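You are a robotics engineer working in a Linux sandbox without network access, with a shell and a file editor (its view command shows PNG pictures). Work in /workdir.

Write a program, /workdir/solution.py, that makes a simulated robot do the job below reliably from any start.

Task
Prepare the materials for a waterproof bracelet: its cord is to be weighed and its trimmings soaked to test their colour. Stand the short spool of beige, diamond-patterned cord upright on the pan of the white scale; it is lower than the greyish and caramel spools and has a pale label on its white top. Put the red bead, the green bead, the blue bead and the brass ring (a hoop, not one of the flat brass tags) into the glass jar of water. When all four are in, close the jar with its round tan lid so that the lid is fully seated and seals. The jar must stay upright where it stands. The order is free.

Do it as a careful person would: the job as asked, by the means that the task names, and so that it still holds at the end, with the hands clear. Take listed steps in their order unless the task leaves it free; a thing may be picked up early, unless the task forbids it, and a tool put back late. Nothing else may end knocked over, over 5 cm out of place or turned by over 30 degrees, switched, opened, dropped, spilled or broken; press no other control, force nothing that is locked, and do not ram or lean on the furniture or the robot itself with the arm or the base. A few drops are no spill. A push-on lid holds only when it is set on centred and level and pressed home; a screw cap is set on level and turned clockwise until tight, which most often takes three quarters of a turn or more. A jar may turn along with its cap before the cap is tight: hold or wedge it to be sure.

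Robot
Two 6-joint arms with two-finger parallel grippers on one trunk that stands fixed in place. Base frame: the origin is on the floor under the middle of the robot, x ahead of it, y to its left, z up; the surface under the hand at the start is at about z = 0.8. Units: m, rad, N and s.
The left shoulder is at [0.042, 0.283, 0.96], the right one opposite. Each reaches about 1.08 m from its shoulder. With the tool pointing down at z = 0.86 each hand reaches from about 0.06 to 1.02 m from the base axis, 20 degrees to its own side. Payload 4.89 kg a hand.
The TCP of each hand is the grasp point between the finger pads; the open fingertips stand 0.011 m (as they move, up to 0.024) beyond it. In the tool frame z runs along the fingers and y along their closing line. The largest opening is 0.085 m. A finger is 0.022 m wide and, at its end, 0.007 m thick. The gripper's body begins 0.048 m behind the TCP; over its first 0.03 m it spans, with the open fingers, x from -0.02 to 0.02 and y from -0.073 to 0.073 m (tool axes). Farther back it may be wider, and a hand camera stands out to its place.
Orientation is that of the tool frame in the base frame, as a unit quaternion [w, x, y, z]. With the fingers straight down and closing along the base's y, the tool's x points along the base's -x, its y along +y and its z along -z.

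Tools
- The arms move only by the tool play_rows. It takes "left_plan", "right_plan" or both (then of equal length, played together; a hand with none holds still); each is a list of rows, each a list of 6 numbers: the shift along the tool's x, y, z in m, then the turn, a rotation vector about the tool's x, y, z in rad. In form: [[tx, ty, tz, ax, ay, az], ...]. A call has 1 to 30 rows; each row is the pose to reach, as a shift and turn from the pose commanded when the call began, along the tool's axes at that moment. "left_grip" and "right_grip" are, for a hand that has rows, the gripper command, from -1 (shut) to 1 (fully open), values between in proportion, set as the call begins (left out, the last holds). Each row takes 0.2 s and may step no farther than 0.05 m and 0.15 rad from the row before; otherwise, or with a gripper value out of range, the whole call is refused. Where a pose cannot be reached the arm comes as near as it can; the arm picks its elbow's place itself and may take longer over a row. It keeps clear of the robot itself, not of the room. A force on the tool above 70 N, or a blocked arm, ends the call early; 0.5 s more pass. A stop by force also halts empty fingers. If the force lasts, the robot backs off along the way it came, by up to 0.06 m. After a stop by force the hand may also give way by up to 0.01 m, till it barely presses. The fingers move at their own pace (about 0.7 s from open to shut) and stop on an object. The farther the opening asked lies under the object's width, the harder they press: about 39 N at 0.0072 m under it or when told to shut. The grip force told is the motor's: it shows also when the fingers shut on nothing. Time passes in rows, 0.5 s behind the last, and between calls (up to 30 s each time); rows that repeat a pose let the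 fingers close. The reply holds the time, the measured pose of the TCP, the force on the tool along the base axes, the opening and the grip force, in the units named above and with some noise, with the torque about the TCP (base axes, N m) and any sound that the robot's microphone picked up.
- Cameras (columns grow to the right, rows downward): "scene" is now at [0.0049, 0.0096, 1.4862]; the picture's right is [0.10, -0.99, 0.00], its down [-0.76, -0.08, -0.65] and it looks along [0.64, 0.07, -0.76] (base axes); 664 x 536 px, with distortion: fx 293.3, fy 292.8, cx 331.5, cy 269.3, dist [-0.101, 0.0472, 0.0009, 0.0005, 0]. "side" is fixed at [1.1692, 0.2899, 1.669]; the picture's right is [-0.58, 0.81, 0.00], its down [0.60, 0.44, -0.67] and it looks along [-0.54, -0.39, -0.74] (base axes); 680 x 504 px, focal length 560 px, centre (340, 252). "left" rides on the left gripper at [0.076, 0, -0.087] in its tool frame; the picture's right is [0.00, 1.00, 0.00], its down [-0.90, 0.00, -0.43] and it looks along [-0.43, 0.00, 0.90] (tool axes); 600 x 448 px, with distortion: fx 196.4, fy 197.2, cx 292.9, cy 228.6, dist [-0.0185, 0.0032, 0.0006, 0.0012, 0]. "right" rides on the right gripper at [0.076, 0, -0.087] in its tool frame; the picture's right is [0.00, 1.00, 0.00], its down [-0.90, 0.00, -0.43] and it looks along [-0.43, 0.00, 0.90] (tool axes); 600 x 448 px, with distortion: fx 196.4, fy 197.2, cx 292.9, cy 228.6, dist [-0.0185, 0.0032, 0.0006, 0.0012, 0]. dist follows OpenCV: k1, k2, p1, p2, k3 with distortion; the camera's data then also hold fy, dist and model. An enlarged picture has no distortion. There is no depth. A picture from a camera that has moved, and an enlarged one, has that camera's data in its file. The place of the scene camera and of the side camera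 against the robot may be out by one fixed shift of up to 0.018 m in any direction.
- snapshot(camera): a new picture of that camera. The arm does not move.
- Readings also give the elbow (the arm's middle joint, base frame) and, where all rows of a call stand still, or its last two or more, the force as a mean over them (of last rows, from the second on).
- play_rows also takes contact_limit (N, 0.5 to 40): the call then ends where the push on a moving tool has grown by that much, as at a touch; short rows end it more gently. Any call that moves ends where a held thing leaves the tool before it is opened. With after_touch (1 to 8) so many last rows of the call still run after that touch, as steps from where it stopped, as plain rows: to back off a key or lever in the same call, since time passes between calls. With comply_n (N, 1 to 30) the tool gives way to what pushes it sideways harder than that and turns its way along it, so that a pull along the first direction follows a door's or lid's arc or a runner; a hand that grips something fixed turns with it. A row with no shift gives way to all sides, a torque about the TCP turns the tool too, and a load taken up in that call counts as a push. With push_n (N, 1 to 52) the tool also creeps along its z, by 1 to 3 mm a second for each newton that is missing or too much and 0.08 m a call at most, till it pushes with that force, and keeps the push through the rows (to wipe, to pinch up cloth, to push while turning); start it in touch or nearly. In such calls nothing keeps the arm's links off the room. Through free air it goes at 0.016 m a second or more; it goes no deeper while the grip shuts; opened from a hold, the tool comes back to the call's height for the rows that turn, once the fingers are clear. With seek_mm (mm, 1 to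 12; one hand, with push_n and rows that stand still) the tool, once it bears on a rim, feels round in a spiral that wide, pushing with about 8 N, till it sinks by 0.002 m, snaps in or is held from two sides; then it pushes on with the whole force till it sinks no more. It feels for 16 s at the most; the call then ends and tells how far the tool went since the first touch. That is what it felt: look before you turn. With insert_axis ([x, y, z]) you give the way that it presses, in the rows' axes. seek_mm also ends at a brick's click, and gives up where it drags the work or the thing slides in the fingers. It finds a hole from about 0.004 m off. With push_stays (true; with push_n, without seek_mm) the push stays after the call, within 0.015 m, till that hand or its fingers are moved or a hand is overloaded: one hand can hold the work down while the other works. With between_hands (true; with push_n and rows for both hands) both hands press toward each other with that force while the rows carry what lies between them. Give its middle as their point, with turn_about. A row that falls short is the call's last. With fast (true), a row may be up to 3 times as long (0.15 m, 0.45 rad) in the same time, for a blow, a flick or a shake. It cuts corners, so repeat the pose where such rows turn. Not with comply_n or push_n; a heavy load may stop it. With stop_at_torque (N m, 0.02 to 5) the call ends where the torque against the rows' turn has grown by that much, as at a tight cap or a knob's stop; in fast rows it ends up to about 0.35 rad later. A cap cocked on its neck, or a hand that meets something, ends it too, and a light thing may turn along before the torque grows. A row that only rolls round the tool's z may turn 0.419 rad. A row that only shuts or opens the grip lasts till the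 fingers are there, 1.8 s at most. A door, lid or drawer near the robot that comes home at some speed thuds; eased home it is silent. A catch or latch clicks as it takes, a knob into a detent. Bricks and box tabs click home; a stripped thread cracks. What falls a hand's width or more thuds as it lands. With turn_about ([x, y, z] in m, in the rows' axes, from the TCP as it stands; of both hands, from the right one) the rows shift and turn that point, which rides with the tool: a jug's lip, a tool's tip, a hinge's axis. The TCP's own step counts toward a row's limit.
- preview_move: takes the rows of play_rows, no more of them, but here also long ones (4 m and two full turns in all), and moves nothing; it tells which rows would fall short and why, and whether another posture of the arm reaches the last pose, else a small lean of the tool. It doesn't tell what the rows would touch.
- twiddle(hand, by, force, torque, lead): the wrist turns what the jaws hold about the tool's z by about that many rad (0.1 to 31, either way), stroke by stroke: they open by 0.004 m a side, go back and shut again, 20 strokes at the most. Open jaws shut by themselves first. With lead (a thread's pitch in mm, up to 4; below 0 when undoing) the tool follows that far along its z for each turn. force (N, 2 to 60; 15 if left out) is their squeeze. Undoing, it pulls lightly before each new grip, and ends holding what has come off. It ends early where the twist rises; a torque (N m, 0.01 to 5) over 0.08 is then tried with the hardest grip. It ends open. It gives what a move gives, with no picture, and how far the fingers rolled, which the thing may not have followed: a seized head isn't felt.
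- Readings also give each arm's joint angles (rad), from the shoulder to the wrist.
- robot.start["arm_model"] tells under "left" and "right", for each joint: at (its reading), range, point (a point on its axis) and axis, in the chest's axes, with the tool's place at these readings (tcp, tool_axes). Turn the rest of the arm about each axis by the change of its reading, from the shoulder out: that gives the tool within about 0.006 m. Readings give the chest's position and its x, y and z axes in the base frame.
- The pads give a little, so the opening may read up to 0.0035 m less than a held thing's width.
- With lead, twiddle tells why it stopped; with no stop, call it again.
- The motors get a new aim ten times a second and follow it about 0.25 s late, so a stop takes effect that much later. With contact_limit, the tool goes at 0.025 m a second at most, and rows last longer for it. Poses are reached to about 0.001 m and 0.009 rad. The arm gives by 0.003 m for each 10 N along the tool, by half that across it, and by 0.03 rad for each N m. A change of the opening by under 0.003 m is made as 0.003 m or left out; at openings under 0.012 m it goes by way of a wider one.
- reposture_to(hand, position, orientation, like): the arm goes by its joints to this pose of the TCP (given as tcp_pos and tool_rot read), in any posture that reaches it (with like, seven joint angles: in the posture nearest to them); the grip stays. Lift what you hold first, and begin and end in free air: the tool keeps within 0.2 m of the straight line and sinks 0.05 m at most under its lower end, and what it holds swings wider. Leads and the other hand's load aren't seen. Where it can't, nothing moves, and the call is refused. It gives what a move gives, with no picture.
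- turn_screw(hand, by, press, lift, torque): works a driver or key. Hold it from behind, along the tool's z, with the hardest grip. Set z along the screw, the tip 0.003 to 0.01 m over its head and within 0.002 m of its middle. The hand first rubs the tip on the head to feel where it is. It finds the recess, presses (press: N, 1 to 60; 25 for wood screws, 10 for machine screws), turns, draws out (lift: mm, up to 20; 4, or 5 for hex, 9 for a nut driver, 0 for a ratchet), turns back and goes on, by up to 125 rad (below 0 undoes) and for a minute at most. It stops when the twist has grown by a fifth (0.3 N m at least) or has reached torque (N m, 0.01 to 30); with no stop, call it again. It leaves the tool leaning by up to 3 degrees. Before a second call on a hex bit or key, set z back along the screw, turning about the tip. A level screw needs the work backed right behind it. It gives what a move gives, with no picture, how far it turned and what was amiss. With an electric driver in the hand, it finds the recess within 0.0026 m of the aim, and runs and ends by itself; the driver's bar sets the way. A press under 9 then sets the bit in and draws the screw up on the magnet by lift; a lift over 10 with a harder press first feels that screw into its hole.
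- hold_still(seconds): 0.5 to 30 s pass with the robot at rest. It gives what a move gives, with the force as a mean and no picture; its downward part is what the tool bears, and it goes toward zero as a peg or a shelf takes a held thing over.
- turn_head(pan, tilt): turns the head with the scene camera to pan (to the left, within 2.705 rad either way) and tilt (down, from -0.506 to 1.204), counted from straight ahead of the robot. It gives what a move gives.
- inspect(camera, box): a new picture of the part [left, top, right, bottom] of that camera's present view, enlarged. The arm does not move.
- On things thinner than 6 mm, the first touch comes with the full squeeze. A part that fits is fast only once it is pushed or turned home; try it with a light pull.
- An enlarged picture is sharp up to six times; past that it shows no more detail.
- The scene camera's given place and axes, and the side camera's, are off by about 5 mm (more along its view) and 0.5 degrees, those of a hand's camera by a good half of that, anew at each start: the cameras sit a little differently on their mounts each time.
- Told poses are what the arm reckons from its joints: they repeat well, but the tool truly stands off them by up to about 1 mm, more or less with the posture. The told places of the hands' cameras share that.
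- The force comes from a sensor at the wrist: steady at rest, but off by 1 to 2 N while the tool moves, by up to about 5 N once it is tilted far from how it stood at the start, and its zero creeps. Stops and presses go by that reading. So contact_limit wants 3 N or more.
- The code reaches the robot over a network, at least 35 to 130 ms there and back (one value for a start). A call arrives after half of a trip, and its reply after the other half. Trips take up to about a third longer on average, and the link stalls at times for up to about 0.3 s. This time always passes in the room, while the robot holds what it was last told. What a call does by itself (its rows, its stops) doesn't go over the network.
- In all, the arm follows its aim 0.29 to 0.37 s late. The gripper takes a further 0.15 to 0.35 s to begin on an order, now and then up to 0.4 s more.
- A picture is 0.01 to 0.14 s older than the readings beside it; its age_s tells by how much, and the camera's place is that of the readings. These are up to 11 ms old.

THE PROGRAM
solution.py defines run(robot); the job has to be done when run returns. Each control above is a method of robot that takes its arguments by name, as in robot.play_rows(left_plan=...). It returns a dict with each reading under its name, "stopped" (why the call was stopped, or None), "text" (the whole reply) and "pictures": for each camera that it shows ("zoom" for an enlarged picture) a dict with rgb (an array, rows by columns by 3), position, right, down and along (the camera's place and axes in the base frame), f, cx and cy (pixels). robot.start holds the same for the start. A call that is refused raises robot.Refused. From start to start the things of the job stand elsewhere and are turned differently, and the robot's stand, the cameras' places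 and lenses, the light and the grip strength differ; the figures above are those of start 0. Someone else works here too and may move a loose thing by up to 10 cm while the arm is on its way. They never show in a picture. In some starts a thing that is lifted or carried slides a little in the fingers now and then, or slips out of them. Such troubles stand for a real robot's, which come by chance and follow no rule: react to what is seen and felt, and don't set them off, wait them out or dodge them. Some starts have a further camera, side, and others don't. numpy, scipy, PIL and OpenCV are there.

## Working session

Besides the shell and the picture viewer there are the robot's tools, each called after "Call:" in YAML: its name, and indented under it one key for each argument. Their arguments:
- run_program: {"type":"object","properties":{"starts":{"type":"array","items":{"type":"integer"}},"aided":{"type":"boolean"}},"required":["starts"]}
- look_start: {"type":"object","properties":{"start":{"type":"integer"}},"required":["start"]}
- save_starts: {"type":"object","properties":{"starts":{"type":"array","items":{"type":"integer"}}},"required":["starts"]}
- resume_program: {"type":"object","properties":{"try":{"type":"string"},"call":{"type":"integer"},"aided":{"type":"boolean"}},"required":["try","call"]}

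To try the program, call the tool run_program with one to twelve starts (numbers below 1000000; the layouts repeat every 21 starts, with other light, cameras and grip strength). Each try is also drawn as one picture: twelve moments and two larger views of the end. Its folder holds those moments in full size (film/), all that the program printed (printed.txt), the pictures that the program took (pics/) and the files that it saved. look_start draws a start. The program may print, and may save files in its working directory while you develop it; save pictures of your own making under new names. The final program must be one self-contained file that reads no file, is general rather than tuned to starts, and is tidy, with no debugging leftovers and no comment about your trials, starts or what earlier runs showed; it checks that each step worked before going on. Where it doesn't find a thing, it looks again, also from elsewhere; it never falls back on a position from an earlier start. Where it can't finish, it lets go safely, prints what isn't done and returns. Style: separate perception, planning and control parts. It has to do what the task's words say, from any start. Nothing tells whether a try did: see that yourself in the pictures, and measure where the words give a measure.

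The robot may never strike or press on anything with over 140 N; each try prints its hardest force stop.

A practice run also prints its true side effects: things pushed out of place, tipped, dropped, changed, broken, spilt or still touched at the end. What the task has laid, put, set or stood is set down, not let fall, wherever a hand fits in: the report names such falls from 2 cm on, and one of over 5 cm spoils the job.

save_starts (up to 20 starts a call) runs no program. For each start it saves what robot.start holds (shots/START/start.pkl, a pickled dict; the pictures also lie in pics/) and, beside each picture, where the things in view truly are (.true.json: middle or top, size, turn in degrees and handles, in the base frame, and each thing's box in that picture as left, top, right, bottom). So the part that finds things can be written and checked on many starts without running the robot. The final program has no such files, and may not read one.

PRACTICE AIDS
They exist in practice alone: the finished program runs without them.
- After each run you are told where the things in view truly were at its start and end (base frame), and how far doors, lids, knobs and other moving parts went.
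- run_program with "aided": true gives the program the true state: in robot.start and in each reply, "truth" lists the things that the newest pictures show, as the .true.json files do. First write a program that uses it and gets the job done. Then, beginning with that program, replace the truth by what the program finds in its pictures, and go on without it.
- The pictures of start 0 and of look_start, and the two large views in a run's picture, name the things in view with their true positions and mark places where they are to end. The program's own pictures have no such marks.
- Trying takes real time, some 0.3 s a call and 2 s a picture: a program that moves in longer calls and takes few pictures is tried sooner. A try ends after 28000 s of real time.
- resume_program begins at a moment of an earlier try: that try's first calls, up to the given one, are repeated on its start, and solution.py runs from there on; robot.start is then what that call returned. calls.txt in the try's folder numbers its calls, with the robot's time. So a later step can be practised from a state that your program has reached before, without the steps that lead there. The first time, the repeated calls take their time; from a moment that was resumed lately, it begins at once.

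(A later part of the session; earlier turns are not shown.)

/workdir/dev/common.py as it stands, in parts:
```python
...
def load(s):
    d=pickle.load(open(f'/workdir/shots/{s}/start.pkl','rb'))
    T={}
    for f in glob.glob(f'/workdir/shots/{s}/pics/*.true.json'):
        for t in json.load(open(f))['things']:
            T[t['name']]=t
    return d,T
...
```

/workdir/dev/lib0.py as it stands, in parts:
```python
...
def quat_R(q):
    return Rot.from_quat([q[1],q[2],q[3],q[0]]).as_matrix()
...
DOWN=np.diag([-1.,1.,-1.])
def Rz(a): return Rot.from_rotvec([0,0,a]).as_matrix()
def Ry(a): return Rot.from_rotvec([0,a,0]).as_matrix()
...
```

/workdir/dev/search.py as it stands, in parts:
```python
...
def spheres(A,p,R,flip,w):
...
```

View /workdir/dev/a.png

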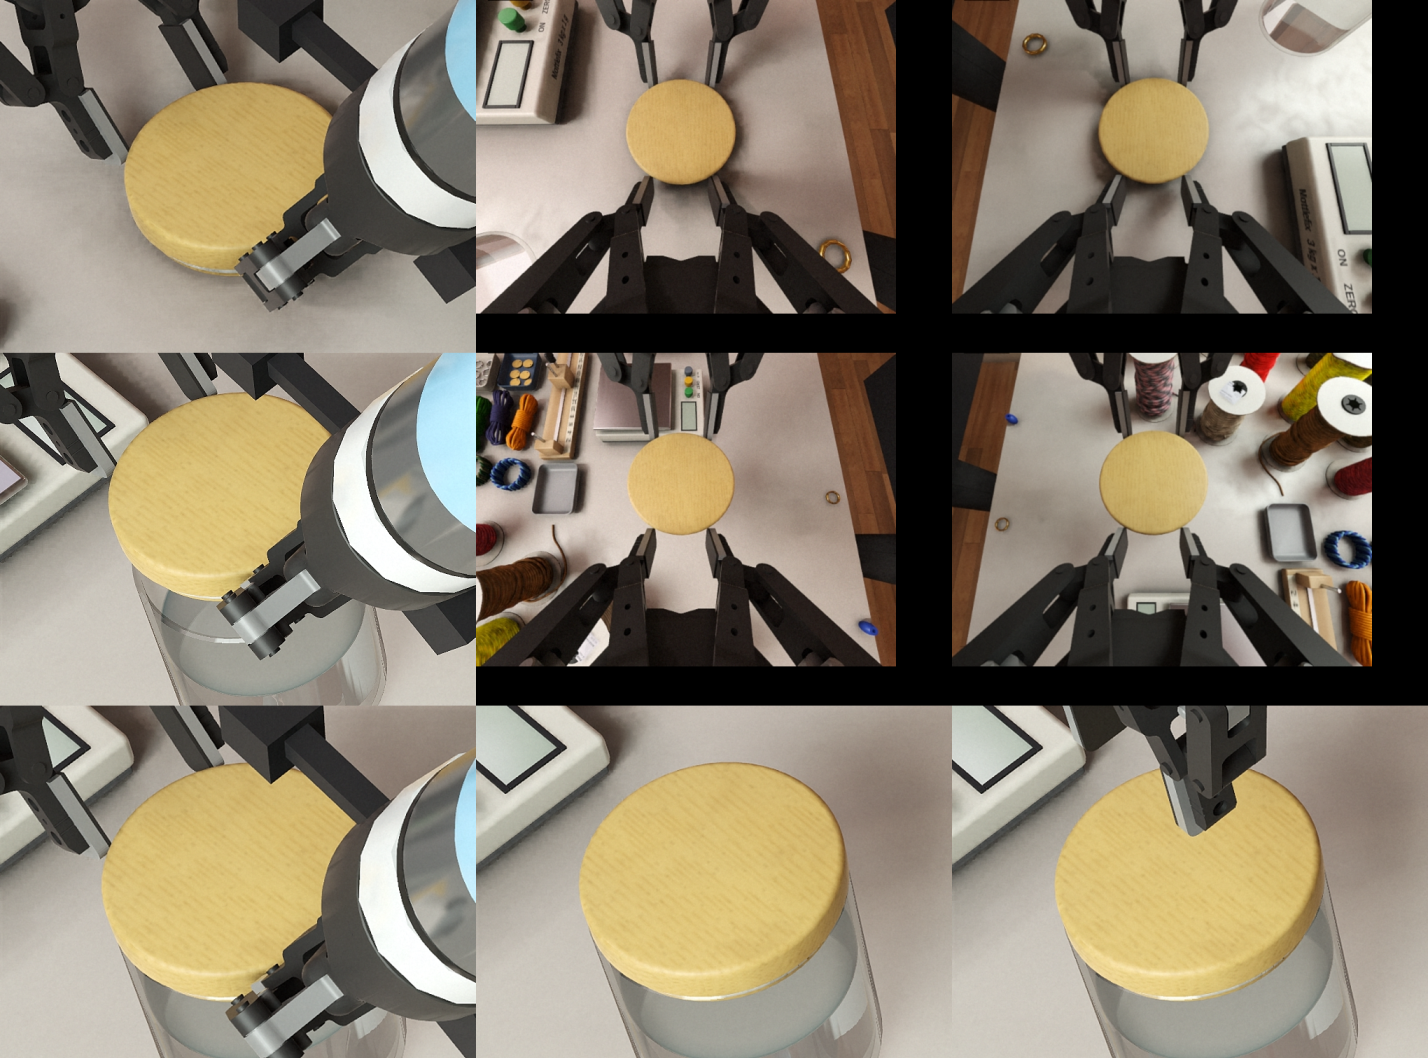

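```bash
cd /workdir; python3 -c "
import sys; sys.path.insert(0,'dev')
from common import *; from kin import *; from lib0 import *
import search as S
d,T=load(10); A=Arm('left',d)
R=Rz(np.radians(15))@Ry(-np.radians(55))@DOWN
k,C,r=S.spheres(A,np.array([0.8071,0.1246,0.9156]),R,False,0.052)
print({a:np.round(b,3) for a,b in k.items()})
for x,y,Rr,top in ((0.527,0.16,.05,.914),(0.678,0.218,.046,.918)):
    dd=np.hypot(np.maximum(np.hypot(C[:,0]-x,C[:,1]-y)-Rr,0),np.maximum(C[:,2]-top,0))-r
    i=dd.argmin(); print(i,len(r),C[i],r[i],dd[i])
for s in range(0,40,2):
    d,T=load(s); o=[]
    for h in('left','right'):
        p=d['pictures'][h]; R=quat_R(d[h+'_tool_rot'])
        o+=[(R.T@(p['position']-d[h+'_tcp_pos'])).round(3),(R.T@p['along']).round(2),p['f'],p['rgb'].shape[:2]]
    print(s,*o,d['pictures']['scene']['f'],d['pictures']['left']['dist'][:2])
"
```

```text
{'q': array([0.352, 0.791, 1.577, 3.23 , 2.062, 0.384]), 'spare': np.float64(0.24), 'c': array([0.616, 0.073, 1.054]), 'w1': array([0.555, 0.096, 0.979]), 'w': array([ 0.611, -0.224,  0.759]), 'n': array([0.345, 0.939, 0.   ]), 'u': array([ 0.939, -0.345,  0.   ]), 'elbow': array([0.344, 0.316, 1.259])}
38 61 [0.54236596 0.10017613 0.96334101] 0.042 0.008724433240016184
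48 61 [0.60559226 0.23462203 0.97853096] 0.042 0.024816055851033893
0 [ 0.076  0.001 -0.087] [-0.43 -0.    0.9 ] 196.4 (448, 600) [ 0.077  0.    -0.086] [-0.43 -0.    0.9 ] 196.4 (448, 600) 293.3 [-0.0185  0.0032]
2 [ 0.076  0.001 -0.087] [-0.43  0.    0.9 ] 196.4 (448, 600) [ 0.077 -0.001 -0.087] [-0.43  0.    0.9 ] 196.4 (448, 600) 278.4 [-0.0185  0.0032]
4 [ 0.076  0.    -0.087] [-0.43 -0.    0.9 ] 196.4 (448, 600) [ 0.078 -0.    -0.086] [-0.43  0.    0.9 ] 196.4 (448, 600) 319.0 [-0.0185  0.0032]
6 [ 0.076  0.    -0.087] [-0.43 -0.    0.9 ] 196.4 (448, 600) [ 0.077  0.    -0.087] [-0.43 -0.    0.9 ] 196.4 (448, 600) 270.4 [-0.0185  0.0032]
8 [ 0.077 -0.    -0.087] [-0.43  0.    0.9 ] 196.4 (448, 600) [ 0.076 -0.    -0.087] [-0.43 -0.    0.9 ] 196.4 (448, 600) 283.7 [-0.0185  0.0032]
10 [ 0.076  0.    -0.087] [-0.43  0.    0.9 ] 196.4 (448, 600) [ 0.077  0.    -0.086] [-0.43  0.    0.9 ] 196.4 (448, 600) 313.6 [-0.0185  0.0032]
12 [ 0.076 -0.001 -0.087] [-0.43  0.    0.9 ] 196.4 (448, 600) [ 0.076  0.001 -0.087] [-0.43 -0.    0.9 ] 196.4 (448, 600) 347.9 [-0.0185  0.0032]
14 [ 0.076  0.    -0.087] [-0.43 -0.    0.9 ] 196.4 (448, 600) [ 0.077 -0.001 -0.086] [-0.43 -0.    0.9 ] 196.4 (448, 600) 288.1 [-0.0185  0.0032]
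16 [ 0.076  0.    -0.087] [-0.43  0.    0.9 ] 196.4 (448, 600) [ 0.077 -0.    -0.086] [-0.43 -0.    0.9 ] 196.4 (448, 600) 361.6 [-0.0185  0.0032]
18 [ 0.077 -0.001 -0.087] [-0.43  0.    0.9 ] 196.4 (448, 600) [ 0.076  0.    -0.087] [-0.43  0.    0.9 ] 196.4 (448, 600) 276.3 [-0.0185  0.0032]
20 [ 0.077  0.    -0.087] [-0.43  0.    0.9 ] 196.4 (448, 600) [ 0.077 -0.    -0.086] [-0.43 -0.    0.9 ] 196.4 (448, 600) 319.0 [-0.0185  0.0032]
22 [ 0.077 -0.    -0.087] [-0.43  0.    0.9 ] 196.4 (448, 600) [ 0.075 -0.001 -0.087] [-0.43  0.    0.9 ] 196.4 (448, 600) 318.4 [-0.0185  0.0032]
24 [ 0.076 -0.001 -0.087] [-0.43 -0.    0.9 ] 196.4 (448, 600) [ 0.076  0.001 -0.086] [-0.43  0.    0.9 ] 196.4 (448, 600) 309.4 [-0.0185  0.0032]
26 [ 0.077  0.    -0.087] [-0.43 -0.    0.9 ] 196.4 (448, 600) [ 0.076 -0.    -0.087] [-0.43 -0.    0.9 ] 196.4 (448, 600) 280.9 [-0.0185  0.0032]
28 [ 0.076 -0.    -0.087] [-0.43  0.    0.9 ] 196.4 (448, 600) [ 0.075 -0.001 -0.087] [-0.43  0.    0.9 ] 196.4 (448, 600) 318.1 [-0.0185  0.0032]
30 [ 0.076  0.    -0.087] [-0.43  0.    0.9 ] 196.4 (448, 600) [ 0.077 -0.    -0.086] [-0.43  0.    0.9 ] 196.4 (448, 600) 318.8 [-0.0185  0.0032]
32 [ 0.077  0.    -0.087] [-0.43  0.    0.9 ] 196.4 (448, 600) [ 0.076 -0.001 -0.087] [-0.43  0.    0.9 ] 196.4 (448, 600) 321.3 [-0.0185  0.0032]
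34 [ 0.076 -0.    -0.087] [-0.43  0.    0.9 ] 196.4 (448, 600) [ 0.077  0.001 -0.087] [-0.43  0.    0.9 ] 196.4 (448, 600) 321.6 [-0.0185  0.0032]
36 [ 0.076 -0.    -0.087] [-0.43  0.    0.9 ] 196.4 (448, 600) [ 0.076  0.001 -0.086] [-0.43  0.    0.9 ] 196.4 (448, 600) 284.7 [-0.0185  0.0032]
38 [ 0.077  0.    -0.087] [-0.43 -0.    0.9 ] 196.4 (448, 600) [ 0.076 -0.    -0.086] [-0.43  0.    0.9 ] 196.4 (448, 600) 288.0 [-0.0185  0.0032]
```

```bash
cd /workdir; ls; ls dev runs; cat dev/common.py dev/kin.py dev/hand.py dev/lib0.py
```

```text
dev
pics
runs
shots
solution.py
start0
dev:
a.png
common.py
hand.py
kin.py
lib0.py
list.txt
m_scene.png
m_side.png
mm.py
mont.py
search.py

runs:
003_start9
004_start9
005_start9
006_start2
007_start10
008_start10
009_start10
010_start19
011_start3
import pickle, json, glob, os, numpy as np, cv2
def load(s):
    d=pickle.load(open(f'/workdir/shots/{s}/start.pkl','rb'))
    T={}
    for f in glob.glob(f'/workdir/shots/{s}/pics/*.true.json'):
        for t in json.load(open(f))['things']:
            T[t['name']]=t
    return d,T
def loadpic(path):
    j=json.load(open(path.replace('.png','.json')))
    p={k:(np.array(v) if isinstance(v,list) else v) for k,v in j.items()}
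    p['rgb']=cv2.imread(path)[...,::-1].copy()
    return p
def proj(pic,P):
    d=np.asarray(P)-pic['position']; z=d@pic['along']
    x=d@pic['right']/z; y=d@pic['down']/z
    k=pic.get('dist')
    if k is not None:
        r2=x*x+y*y; g=1+k[0]*r2+k[1]*r2*r2+k[4]*r2**3
        x,y=x*g+2*k[2]*x*y+k[3]*(r2+2*x*x), y*g+k[2]*(r2+2*y*y)+2*k[3]*x*y
    return np.stack([pic['cx']+pic['f']*x, pic['cy']+pic.get('fy',pic['f'])*y],-1)
def rect(pic,o,ex,ey,xr,yr,res,grid=0.01,gamma=1):
    xs=np.arange(xr[0],xr[1],res); ys=np.arange(yr[0],yr[1],res)
    P=np.array(o)+xs[None,:,None]*np.array(ex)+ys[:,None,None]*np.array(ey)
    uv=proj(pic,P).astype(np.float32)
    im=cv2.remap(pic['rgb'],uv[...,0],uv[...,1],cv2.INTER_CUBIC)
    if gamma!=1: im=(255*(im/255.)**gamma).astype(np.uint8)
    if grid:
        ov=im.copy()
        for g in np.arange(np.ceil(xr[0]/grid),xr[1]/grid):
            x=int(round((g*grid-xr[0])/res)); cv2.line(ov,(x,0),(x,len(ys)),(0,255,0) if g%5 else (255,0,0),1)
            if g%2==0: cv2.putText(im,str(int(round(g*grid*1000))),(x+1,10),0,0.35,(255,255,0))
        for g in np.arange(np.ceil(yr[0]/grid),yr[1]/grid):
            y=int(round((g*grid-yr[0])/res)); cv2.line(ov,(0,y),(len(xs),y),(0,255,0) if g%5 else (255,0,0),1)
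            if g%2==0: cv2.putText(im,str(int(round(g*grid*1000))),(0,y-1),0,0.35,(255,255,0))
        im=cv2.addWeighted(im,0.75,ov,0.25,0)
    return im
import numpy as np
SIDE={'left':1.0,'right':-1.0}
UP=np.array([0,0,1.0])
class Arm:
    def __init__(s,hand,start):
        m=start['arm_model'][hand]; s.s=SIDE[hand]
        pt=np.array(m['point'])+np.array(start['chest position']); ax=np.array(m['axis'])
        s.base=pt[0]; n=ax[1]
        flat=lambda v: np.linalg.norm(v-(v@n)*n)
        s.upper=flat(pt[3]-pt[1]); s.fore=flat(pt[4]-pt[3])
        s.offset=abs((pt[5]-pt[0])@n)
        tcp=np.array(m['tcp'])+np.array(start['chest position']); tz=np.array(m['tool_axes'])[2]
        s.link=abs((tcp-pt[5])@ax[5]); s.tool=abs((tcp-pt[5])@ax[6])
        s.range=np.array(m['range'])[[0,1,3,4,5,6]]
    def ik(s,p,R,flip=False):
        p=np.asarray(p,float); zt=R[...,2]; xt=R[...,0]
        c=p-s.tool*zt; r=c-s.base
        rho=np.hypot(r[...,0],r[...,1])
        phi=np.arctan2(r[...,1],r[...,0])+s.s*np.arcsin(np.clip(s.offset/rho,-1,1))
        z0=np.zeros_like(phi)
        u=np.stack([np.cos(phi),np.sin(phi),z0],-1); n=np.stack([-np.sin(phi),np.cos(phi),z0],-1)
        dot=lambda a,b:(a*b).sum(-1)
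        sg=-1 if flip else 1
        q6=sg*np.arccos(np.clip(-s.s*dot(zt,n),-1,1))
        beta=np.arctan2(-sg*dot(zt,u),-sg*zt[...,2])
        w=u*np.cos(beta)[...,None]-UP*np.sin(beta)[...,None]
        w1=c-s.link*w
        a=dot(w1-s.base,u); h=w1[...,2]-s.base[2]
        D=np.hypot(a,h)
        q4=np.arccos(np.clip((D*D-s.upper**2-s.fore**2)/(2*s.upper*s.fore),-1,1))
        q2=np.arctan2(a,h)-np.arctan2(s.fore*np.sin(q4),s.upper+s.fore*np.cos(q4))
        q5=q2+q4-beta; q5=(q5-s.range[3].mean()+np.pi)%(2*np.pi)-np.pi+s.range[3].mean()
        q7=-s.s*np.arctan2(dot(np.cross(-w,xt),zt),dot(-w,xt))
        q=np.stack([-s.s*phi,q2,q4,q5,q6,q7],-1)
        elbow=s.base+s.upper*(u*np.sin(q2)[...,None]+UP*np.cos(q2)[...,None])
        return dict(q=q,spare=s.upper+s.fore-D,c=c,w1=w1,w=w,n=n,u=u,elbow=elbow)
import numpy as np
def tip(w): return 0.011+np.sqrt(0.0575**2-(w/2-0.0055)**2)-0.044
def box(x,y,z,st=0.002):
    g=[np.linspace(a,b,max(2,int(np.ceil((b-a)/st))+1)) for a,b in (x,y,z)]
    return np.stack(np.meshgrid(*g,indexing='ij'),-1).reshape(-1,3)
def link(a,b,r,hx,st=0.002):
    a=np.array(a);b=np.array(b); n=int(np.linalg.norm(b-a)/st)+2
    c=np.linspace(a,b,n); ang=np.linspace(0,2*np.pi,12,endpoint=False)
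    yz=(c[:,None]+r*np.stack([np.cos(ang),np.sin(ang)],-1)).reshape(-1,2)
    return np.concatenate([np.c_[np.full(len(yz),x),yz] for x in np.linspace(-hx,hx,13)])
def handpts(w):
    h=w/2;t=tip(w)
    P=[box((-.011,.011),(h,h+.0075),(t-.0375,t)), box((-.008,.008),(h+.0075,h+.0135),(t-.045,t-.007)),
       link((.0132,-.0775),(h+.0077,t-.0445),.0065,.0195), link((h+.0255,t-.051),(.064,t-.1),.007,.0135), box((-.016,.016),(0,.025),(-.1,-.048)), box((-.0375,.0375),(0,.0375),(-.12,-.098),0.004),
       box((.03,.053),(0,.016),(-.12,-.08),0.004)]
    return P
if __name__=='__main__':
    for th in (35,40,45,50,55,60):
        t=np.radians(th); z=np.array([np.sin(t),0,-np.cos(t)]); x=np.array([np.cos(t),0,np.sin(t)]); R=np.stack([x,np.cross(z,x),z],1)
        P=np.concatenate(handpts(0.085)+handpts(0.079)+handpts(0.072))@R.T
        print('theta',th)
        for d in np.arange(0.02,0.066,0.005):
            best=None
            for a in np.arange(0.03,-0.02,-0.001):
                Q=P+[-a,0,-d]
                r=np.hypot(Q[:,0],Q[:,1])
                dist=np.hypot(np.maximum(r-0.0495,0),np.maximum(abs(Q[:,2]+0.001)-0.001,0)).min()
                dist=min(dist,np.hypot(np.maximum(r-0.0495,0),np.maximum(Q[:,2]+0.085,0)).min())
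                if dist<0.002: break
                best=a
            if best is None: continue
            tt=tip(0.074); over=tt*np.sin(t)+0.011*np.cos(t)-best
            print(f'   d={d:.3f} a={best:.3f} pad past axis={over:.4f} corner z={0.887-d-tt*np.cos(t)+0.011*np.sin(t):.3f}')
import numpy as np, cv2, pickle, time
from scipy.spatial.transform import Rotation as Rot

def quat_R(q):
    return Rot.from_quat([q[1],q[2],q[3],q[0]]).as_matrix()
def R_quat(R):
    q=Rot.from_matrix(R).as_quat(); return [float(q[3]),float(q[0]),float(q[1]),float(q[2])]
DOWN=np.diag([-1.,1.,-1.])
def Rz(a): return Rot.from_rotvec([0,0,a]).as_matrix()
def Ry(a): return Rot.from_rotvec([0,a,0]).as_matrix()
def Rx(a): return Rot.from_rotvec([a,0,0]).as_matrix()

class Bot:
    def __init__(s,robot):
        s.r=robot; s.last=robot.start; s.cmd={}
        for h in('left','right'): s.sync(h)
        s.n=0
    def pose(s,h):
        return np.array(s.last[h+'_tcp_pos']), quat_R(s.last[h+'_tool_rot'])
    def sync(s,h): s.cmd[h]=s.pose(h)
    def rows(s,h,p,R,n=None,step=0.045,astep=0.13):
        p0,R0=s.cmd[h]
        d=R0.T@(np.array(p)-p0); rv=Rot.from_matrix(R0.T@R).as_rotvec()
        if n is None: n=max(1,int(np.ceil(max(np.linalg.norm(d)/step,np.linalg.norm(rv)/astep))))
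        return [list(map(float,np.r_[d,rv]*(k+1)/n)) for k in range(n)]
    def move(s,h,p,R=None,grip=None,step=0.045,astep=0.13,hold=0,**kw):
        if R is None: R=s.cmd[h][1]
        while True:
            rows=s.rows(h,p,R,step=step,astep=astep)
            part=rows[:30-hold]
            done=len(part)==len(rows)
            if done: part=part+[part[-1]]*hold
            a={h+'_plan':part}
            if grip is not None: a[h+'_grip']=grip
            s.last=s.r.play_rows(**a,**kw)
            p0,R0=s.cmd[h]
            s.cmd[h]=(p0+R0@np.array(part[-1][:3]),R0@Rot.from_rotvec(part[-1][3:]).as_matrix())
            if s.last['stopped']:
                print('STOP',s.last['stopped']); s.sync(h); break
            if done: break
        return s.last
    def truth(s,name):
        for src in (s.last,s.r.start):
            t=src.get('truth')
            if t is None: continue
            for th in (t if isinstance(t,list) else t.get('things',[])):
                if th['name']==name: return th
def project(pic,P):
    d=np.array(P)-pic['position']
    x=d@pic['right']/(d@pic['along']); y=d@pic['down']/(d@pic['along'])
    k=pic.get('dist')
    if k is not None:
        r2=x*x+y*y; g=1+k[0]*r2+k[1]*r2*r2+k[4]*r2**3
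        x,y=x*g+2*k[2]*x*y+k[3]*(r2+2*x*x), y*g+k[2]*(r2+2*y*y)+2*k[3]*x*y
    return pic['cx']+pic['f']*x, pic['cy']+pic.get('fy',pic['f'])*y
def zoom(bot,cam,pic,P,half):
    u,v=project(pic,P); H,W=pic['rgb'].shape[:2]
    r=half*pic['f']/np.linalg.norm(np.array(P)-pic['position'])
    box=[int(max(0,u-r)),int(max(0,v-r)),int(min(W,u+r)),int(min(H,v+r))]
    o=bot.r.inspect(camera=cam,box=box)
    return o
def brief(o,h):
    return ' '.join(f"{k}={o[h+'_'+k]}" for k in('tcp_pos','force','moment','grip_width','gripper_force'))+f" t={o['time']} stop={o['stopped']} "+' | '.join(l for l in o['text'].split('\n') if not any(l.startswith(x) for x in('left_','right_','time','chest','head','left joints','right joints')))
def show(b,names):
    o=b.r.snapshot(camera='side')
    for t in o['truth']:
        if any(n in t['name'] for n in names): print('   TRUTH',t['name'],t.get('centre'),'tilt',t.get('tilt'),t.get('foot_top_z'))
    return o['pictures']['side']
def G(w): return float(np.clip(2*w/0.085-1,-1,1))
def tip(w): return 0.011+np.sqrt(0.0575**2-(w/2-0.0055)**2)-0.044
def toolR(az,th):
    z=np.array([np.sin(th)*np.cos(az),np.sin(th)*np.sin(az),-np.cos(th)])
    x=np.array([np.cos(th)*np.cos(az),np.cos(th)*np.sin(az),np.sin(th)])
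    return np.stack([x,np.cross(z,x),z],-1)
def move2(b,goal,step=0.045,hold=0,grip=None,**kw):
    n=max(len(b.rows(h,*goal[h],step=step)) for h in goal)
    a={}
    for h in goal:
        r=b.rows(h,*goal[h],n=n); a[h+'_plan']=r+[r[-1]]*hold
        if grip is not None: a[h+'_grip']=grip
    b.last=b.r.play_rows(**a,**kw)
    for h in goal: b.cmd[h]=(np.array(goal[h][0],float),goal[h][1])
    if b.last['stopped']:
        for h in goal: b.sync(h)
    return b.last
def log(*a):
    with open('log.txt','a') as f: print(*a,file=f)
def both(o):
    return ' '.join(f"{h[0]}: p={o[h+'_tcp_pos']} F={o[h+'_force']} w={o[h+'_grip_width']}" for h in('left','right'))+f" t={o['time']} "+' | '.join(l for l in o['text'].split('\n') if not any(l.startswith(x) for x in('left_','right_','time','chest','head','left joints','right joints')))
```

```bash
cd /workdir; cat dev/search.py; cat solution.py | tail -80
```

```text
import sys; sys.path.insert(0,'/workdir/dev')
from common import *; from kin import *; from hand import tip
def toolR(az,th):
    az=np.asarray(az,float); th=np.broadcast_to(th,az.shape)
    z=np.stack([np.sin(th)*np.cos(az),np.sin(th)*np.sin(az),-np.cos(th)],-1)
    x=np.stack([np.cos(th)*np.cos(az),np.cos(th)*np.sin(az),np.sin(th)],-1)
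    return np.stack([x,np.cross(z,x),z],-1)
def hand_spheres(w):
    h=w/2;t=tip(w); S=[]
    for s in(1,-1):
        for z in np.linspace(t-0.006,t-0.04,4):
            for x in (-.005,.005): S.append((x,s*(h+.006),z,.008))
        for k in np.linspace(0,1,4):
            S.append((0,s*((h+.02)*(1-k)+.057*k),(t-.052)*(1-k)+(t-.098)*k,.0145))
        S.append((0,s*.02,-.072,.025))
    for z in(-.11,-.135,-.16,-.185,-.21): S.append((0,0,z,.04))
    S+=[(.082,0,-.099,.022),(.055,0,-.113,.012),(-.04,0,-.092,.021),(-.04,0,-.11,.021)]
    return np.array(S)
def spheres(A,p,R,flip,w):
    k=A.ik(p,R,flip); H=hand_spheres(w)
    C=[p[...,None,:]+np.einsum('...ij,kj->...ki',R,H[:,:3])]; r=[H[:,3]]
    def cap(a,b,rad,n):
        t=np.linspace(0,1,n)[:,None]; C.append(a[...,None,:]*(1-t)+b[...,None,:]*t); r.append(np.full(n,rad))
    out=A.s*k['n']; zt=R[...,2]
    cap(k['c']-0.022*zt,k['c']+0.04*zt,.042,3)
    cap(k['w1']-0.02*k['w'],k['c'],.042,5)
    cap(k['w1'],k['w1']+0.148*out,.042,6)
    cap(k['w1']+0.127*out,k['elbow']-0.007*out,.042,12)
    return k,np.concatenate(C,-2),np.concatenate(r)
def clear(C,r,cyls,boxes):
    d=(C[...,2]-0.8-r)+0.01
    for x,y,R,top in cyls:
        d=np.minimum(d,np.hypot(np.maximum(np.hypot(C[...,0]-x,C[...,1]-y)-R,0),np.maximum(C[...,2]-top,0))-r)
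    for x,y,hx,hy,top in boxes:
        d=np.minimum(d,np.sqrt(np.maximum(abs(C[...,0]-x)-hx,0)**2+np.maximum(abs(C[...,1]-y)-hy,0)**2+np.maximum(C[...,2]-top,0)**2)-r)
    return d.min(-1)
def world(s):
    d,T=load(s)
    pan=T['scale pan']; pan=np.array(pan.get('top',pan.get('centre')))[:2]; off=pan-[0.878,-0.325]
    cy=[(.778,.168,.046,.918),(.797,.316,.05,.912),(.995,.218,.05,.912),(1.067,.048,.05,.914),(1.117,.158,.05,.914),(1.055,.329,.05,.888),(.95,.38,.05,.89)]
    cy=[(x+off[0],y+off[1],r,t) for x,y,r,t in cy]
    j=T['glass storage jar']['centre']; cy.append((j[0],j[1],.05,.914))
    bx=[(.845,-.325,.115,.085,.845),(1.03,-.13,.06,.05,.825),(.86,-.58,.1,.08,.875),(1.08,-.35,.04,.18,.845)]
    bx=[(x+off[0],y+off[1],a,b,t) for x,y,a,b,t in bx]
    return d,T,pan,cy,bx
def feas(A,xy,z0,az,th,flip,cy,bx):
    R=toolR(az,th); a,dep={55:(.006,.058),60:(.002,.056),65:(0,.054),70:(0,.05),80:(0.002,.04)}[round(np.degrees(th))]
    p=np.stack([xy[0]-a*np.cos(az),xy[1]-a*np.sin(az),np.full(az.shape,z0+0.087-dep)],-1)
    ok=np.ones(az.shape,bool); cl=np.full(az.shape,1.); sp=np.full(az.shape,1.)
    hor=np.stack([np.cos(az),np.sin(az),0*az],-1)
    for q in (p,p-0.03*R[...,2],p-0.06*R[...,2],p+[0,0,0.06]):
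        k,C,r=spheres(A,q,R,flip,0.085)
        ok&=((k['q']>A.range[:,0]+0.03)&(k['q']<A.range[:,1]-0.03)).all(-1)&(abs(k['q'][...,4])>0.2)
        cl=np.minimum(cl,clear(C,r,cy,bx)); sp=np.minimum(sp,k['spare'])
    return ok&(sp>0.003),cl,sp
def runs(az,m,cl):
    out=[];i=0
    while i<len(az):
        if m[i]:
            j=i
            while j+1<len(az) and m[j+1]: j+=1
            out.append(f'{np.degrees(az[i]):.0f}..{np.degrees(az[j]):.0f}({1000*cl[i:j+1].max():.0f})'); i=j
        i+=1
    return ','.join(out)
if __name__=='__main__':
  az=np.radians(np.arange(-140,141,2.))
  for s in range(21):
    d,T,pan,cy,bx=world(s); sp=T['beige diamond cord spool']['centre']
    print(s,sp[:2],'jar',np.round(cy[-1][:2],3),'pan',pan)
    for h in ('right','left'):
        A=Arm(h,d)
        for flip in(False,True):
            L=[]
            for th in(55,65):
                ok,cl,spare=feas(A,sp,0.8,az,np.radians(th),flip,cy,bx)
                m=ok&(cl>0.005)
                ok2,cl2,_=feas(A,pan,0.844,az,np.radians(th),flip,cy,bx)
                if m.any(): L.append(f'th{th}: {runs(az,m,cl)} place {runs(az,ok2&(cl2>0.005),cl2)}')
            if L: print('     ',h,'flip' if flip else 'norm','  '.join(L))
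        x,y=x*g+2*k[2]*x*y+k[3]*(r2+2*x*x), y*g+k[2]*(r2+2*y*y)+2*k[3]*x*y
    return pic['cx']+pic['f']*x, pic['cy']+pic.get('fy',pic['f'])*y
def zoom(bot,cam,pic,P,half):
    u,v=project(pic,P); H,W=pic['rgb'].shape[:2]
    r=half*pic['f']/np.linalg.norm(np.array(P)-pic['position'])
    box=[int(max(0,u-r)),int(max(0,v-r)),int(min(W,u+r)),int(min(H,v+r))]
    o=bot.r.inspect(camera=cam,box=box)
    return o
def brief(o,h):
    return ' '.join(f"{k}={o[h+'_'+k]}" for k in('tcp_pos','force','moment','grip_width','gripper_force'))+f" t={o['time']} stop={o['stopped']} "+' | '.join(l for l in o['text'].split('\n') if not any(l.startswith(x) for x in('left_','right_','time','chest','head','left joints','right joints')))
def show(b,names):
    o=b.r.snapshot(camera='side')
    for t in o['truth']:
        if any(n in t['name'] for n in names): print('   TRUTH',t['name'],t.get('centre'),'tilt',t.get('tilt'),t.get('foot_top_z'))
    return o['pictures']['side']
def G(w): return float(np.clip(2*w/0.085-1,-1,1))
def tip(w): return 0.011+np.sqrt(0.0575**2-(w/2-0.0055)**2)-0.044
def toolR(az,th):
    z=np.array([np.sin(th)*np.cos(az),np.sin(th)*np.sin(az),-np.cos(th)])
    x=np.array([np.cos(th)*np.cos(az),np.cos(th)*np.sin(az),np.sin(th)])
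    return np.stack([x,np.cross(z,x),z],-1)
def move2(b,goal,step=0.045,hold=0,grip=None,**kw):
    n=max(len(b.rows(h,*goal[h],step=step)) for h in goal)
    a={}
    for h in goal:
        r=b.rows(h,*goal[h],n=n); a[h+'_plan']=r+[r[-1]]*hold
        if grip is not None: a[h+'_grip']=grip
    b.last=b.r.play_rows(**a,**kw)
    for h in goal: b.cmd[h]=(np.array(goal[h][0],float),goal[h][1])
    if b.last['stopped']:
        for h in goal: b.sync(h)
    return b.last
def log(*a):
    with open('log.txt','a') as f: print(*a,file=f)
def both(o):
    return ' '.join(f"{h[0]}: p={o[h+'_tcp_pos']} F={o[h+'_force']} w={o[h+'_grip_width']}" for h in('left','right'))+f" t={o['time']} "+' | '.join(l for l in o['text'].split('\n') if not any(l.startswith(x) for x in('left_','right_','time','chest','head','left joints','right joints')))
def run(robot):
    b=Bot(robot)
    def T(n):
        for t in robot.snapshot(camera='side')['truth']:
            if n in t['name']: return np.array(t['centre']),t['yaw'],t['tilt']
    th=np.radians(35); w=0.05
    corner=np.array([0.011,0,tip(w)])
    def goal(c,z,gap):
        g={}
        for h,az in(('left',-np.pi/2),('right',np.pi/2)):
            R=toolR(az,th); d=np.array([np.cos(az),np.sin(az),0])
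            g[h]=(np.array([c[0],c[1],z])-d*(np.sqrt(0.05**2-w*w/4)+gap)-R@corner,R)
        return g
    lid=T('lid')[0]; jar=T('jar')[0]
    o=move2(b,goal(lid,1.0,0.1),grip=G(w)); log(both(o))
    o=move2(b,goal(lid,0.88,0.015)); log(both(o))
    lid=T('lid')[0]; log(lid)
    o=move2(b,goal(lid,0.8185,0.012)); log(both(o))
    for gap in (0.001,-0.001,-0.003,-0.005):
        o=move2(b,goal(lid,0.8185,gap),step=0.004,hold=2); log(gap,both(o),T('lid'))
    zoom(b,'side',show(b,[]),lid,0.08)
    robot.snapshot(camera='left'); robot.snapshot(camera='right')
    o=move2(b,goal(lid,0.83,-0.005),step=0.004,hold=2); log(both(o),T('lid'))
    o=move2(b,goal(lid,0.96,-0.005),step=0.015,hold=2); log(both(o),T('lid'))
    jar=T('jar')[0]
    o=move2(b,goal(jar,0.96,-0.005),step=0.015,hold=2); log(both(o),T('lid'))
    zoom(b,'side',show(b,[]),jar+[0,0,0.07],0.08)
    robot.snapshot(camera='left'); robot.snapshot(camera='right')
    for z in (0.936,0.932,0.930,0.928,0.926,0.924):
        o=move2(b,goal(jar,z,-0.005),step=0.005,hold=2); log(z,both(o),T('lid'),T('jar'))
        if o['left_force'][2]+o['right_force'][2]>8: break
    zoom(b,'side',show(b,[]),jar+[0,0,0.06],0.07)
    o=move2(b,goal(jar,z+0.002,0.015),step=0.005,hold=2); log(z,both(o),T('lid'),T('jar'))
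    o=move2(b,goal(jar,1.05,0.15))
    zoom(b,'side',show(b,[]),jar+[0,0,0.06],0.07)
    h='left'
    b.move('right',[0.5,-0.3,1.15],DOWN)
    b.move(h,[jar[0],jar[1],1.0],DOWN,grip=G(0.05))
    o=b.move(h,[jar[0],jar[1],0.93],contact_limit=3,step=0.004); log(both(o),T('lid'))
    for n in (10,20,30,40):
        o=robot.play_rows(left_plan=[[0]*6]*10,push_n=n); b.last=o; log(n,both(o),T('lid'),T('jar'))
    b.sync(h)
    b.move(h,[jar[0],jar[1],1.05])
    zoom(b,'side',show(b,[]),jar+[0,0,0.06],0.07); log(T('lid'))
```

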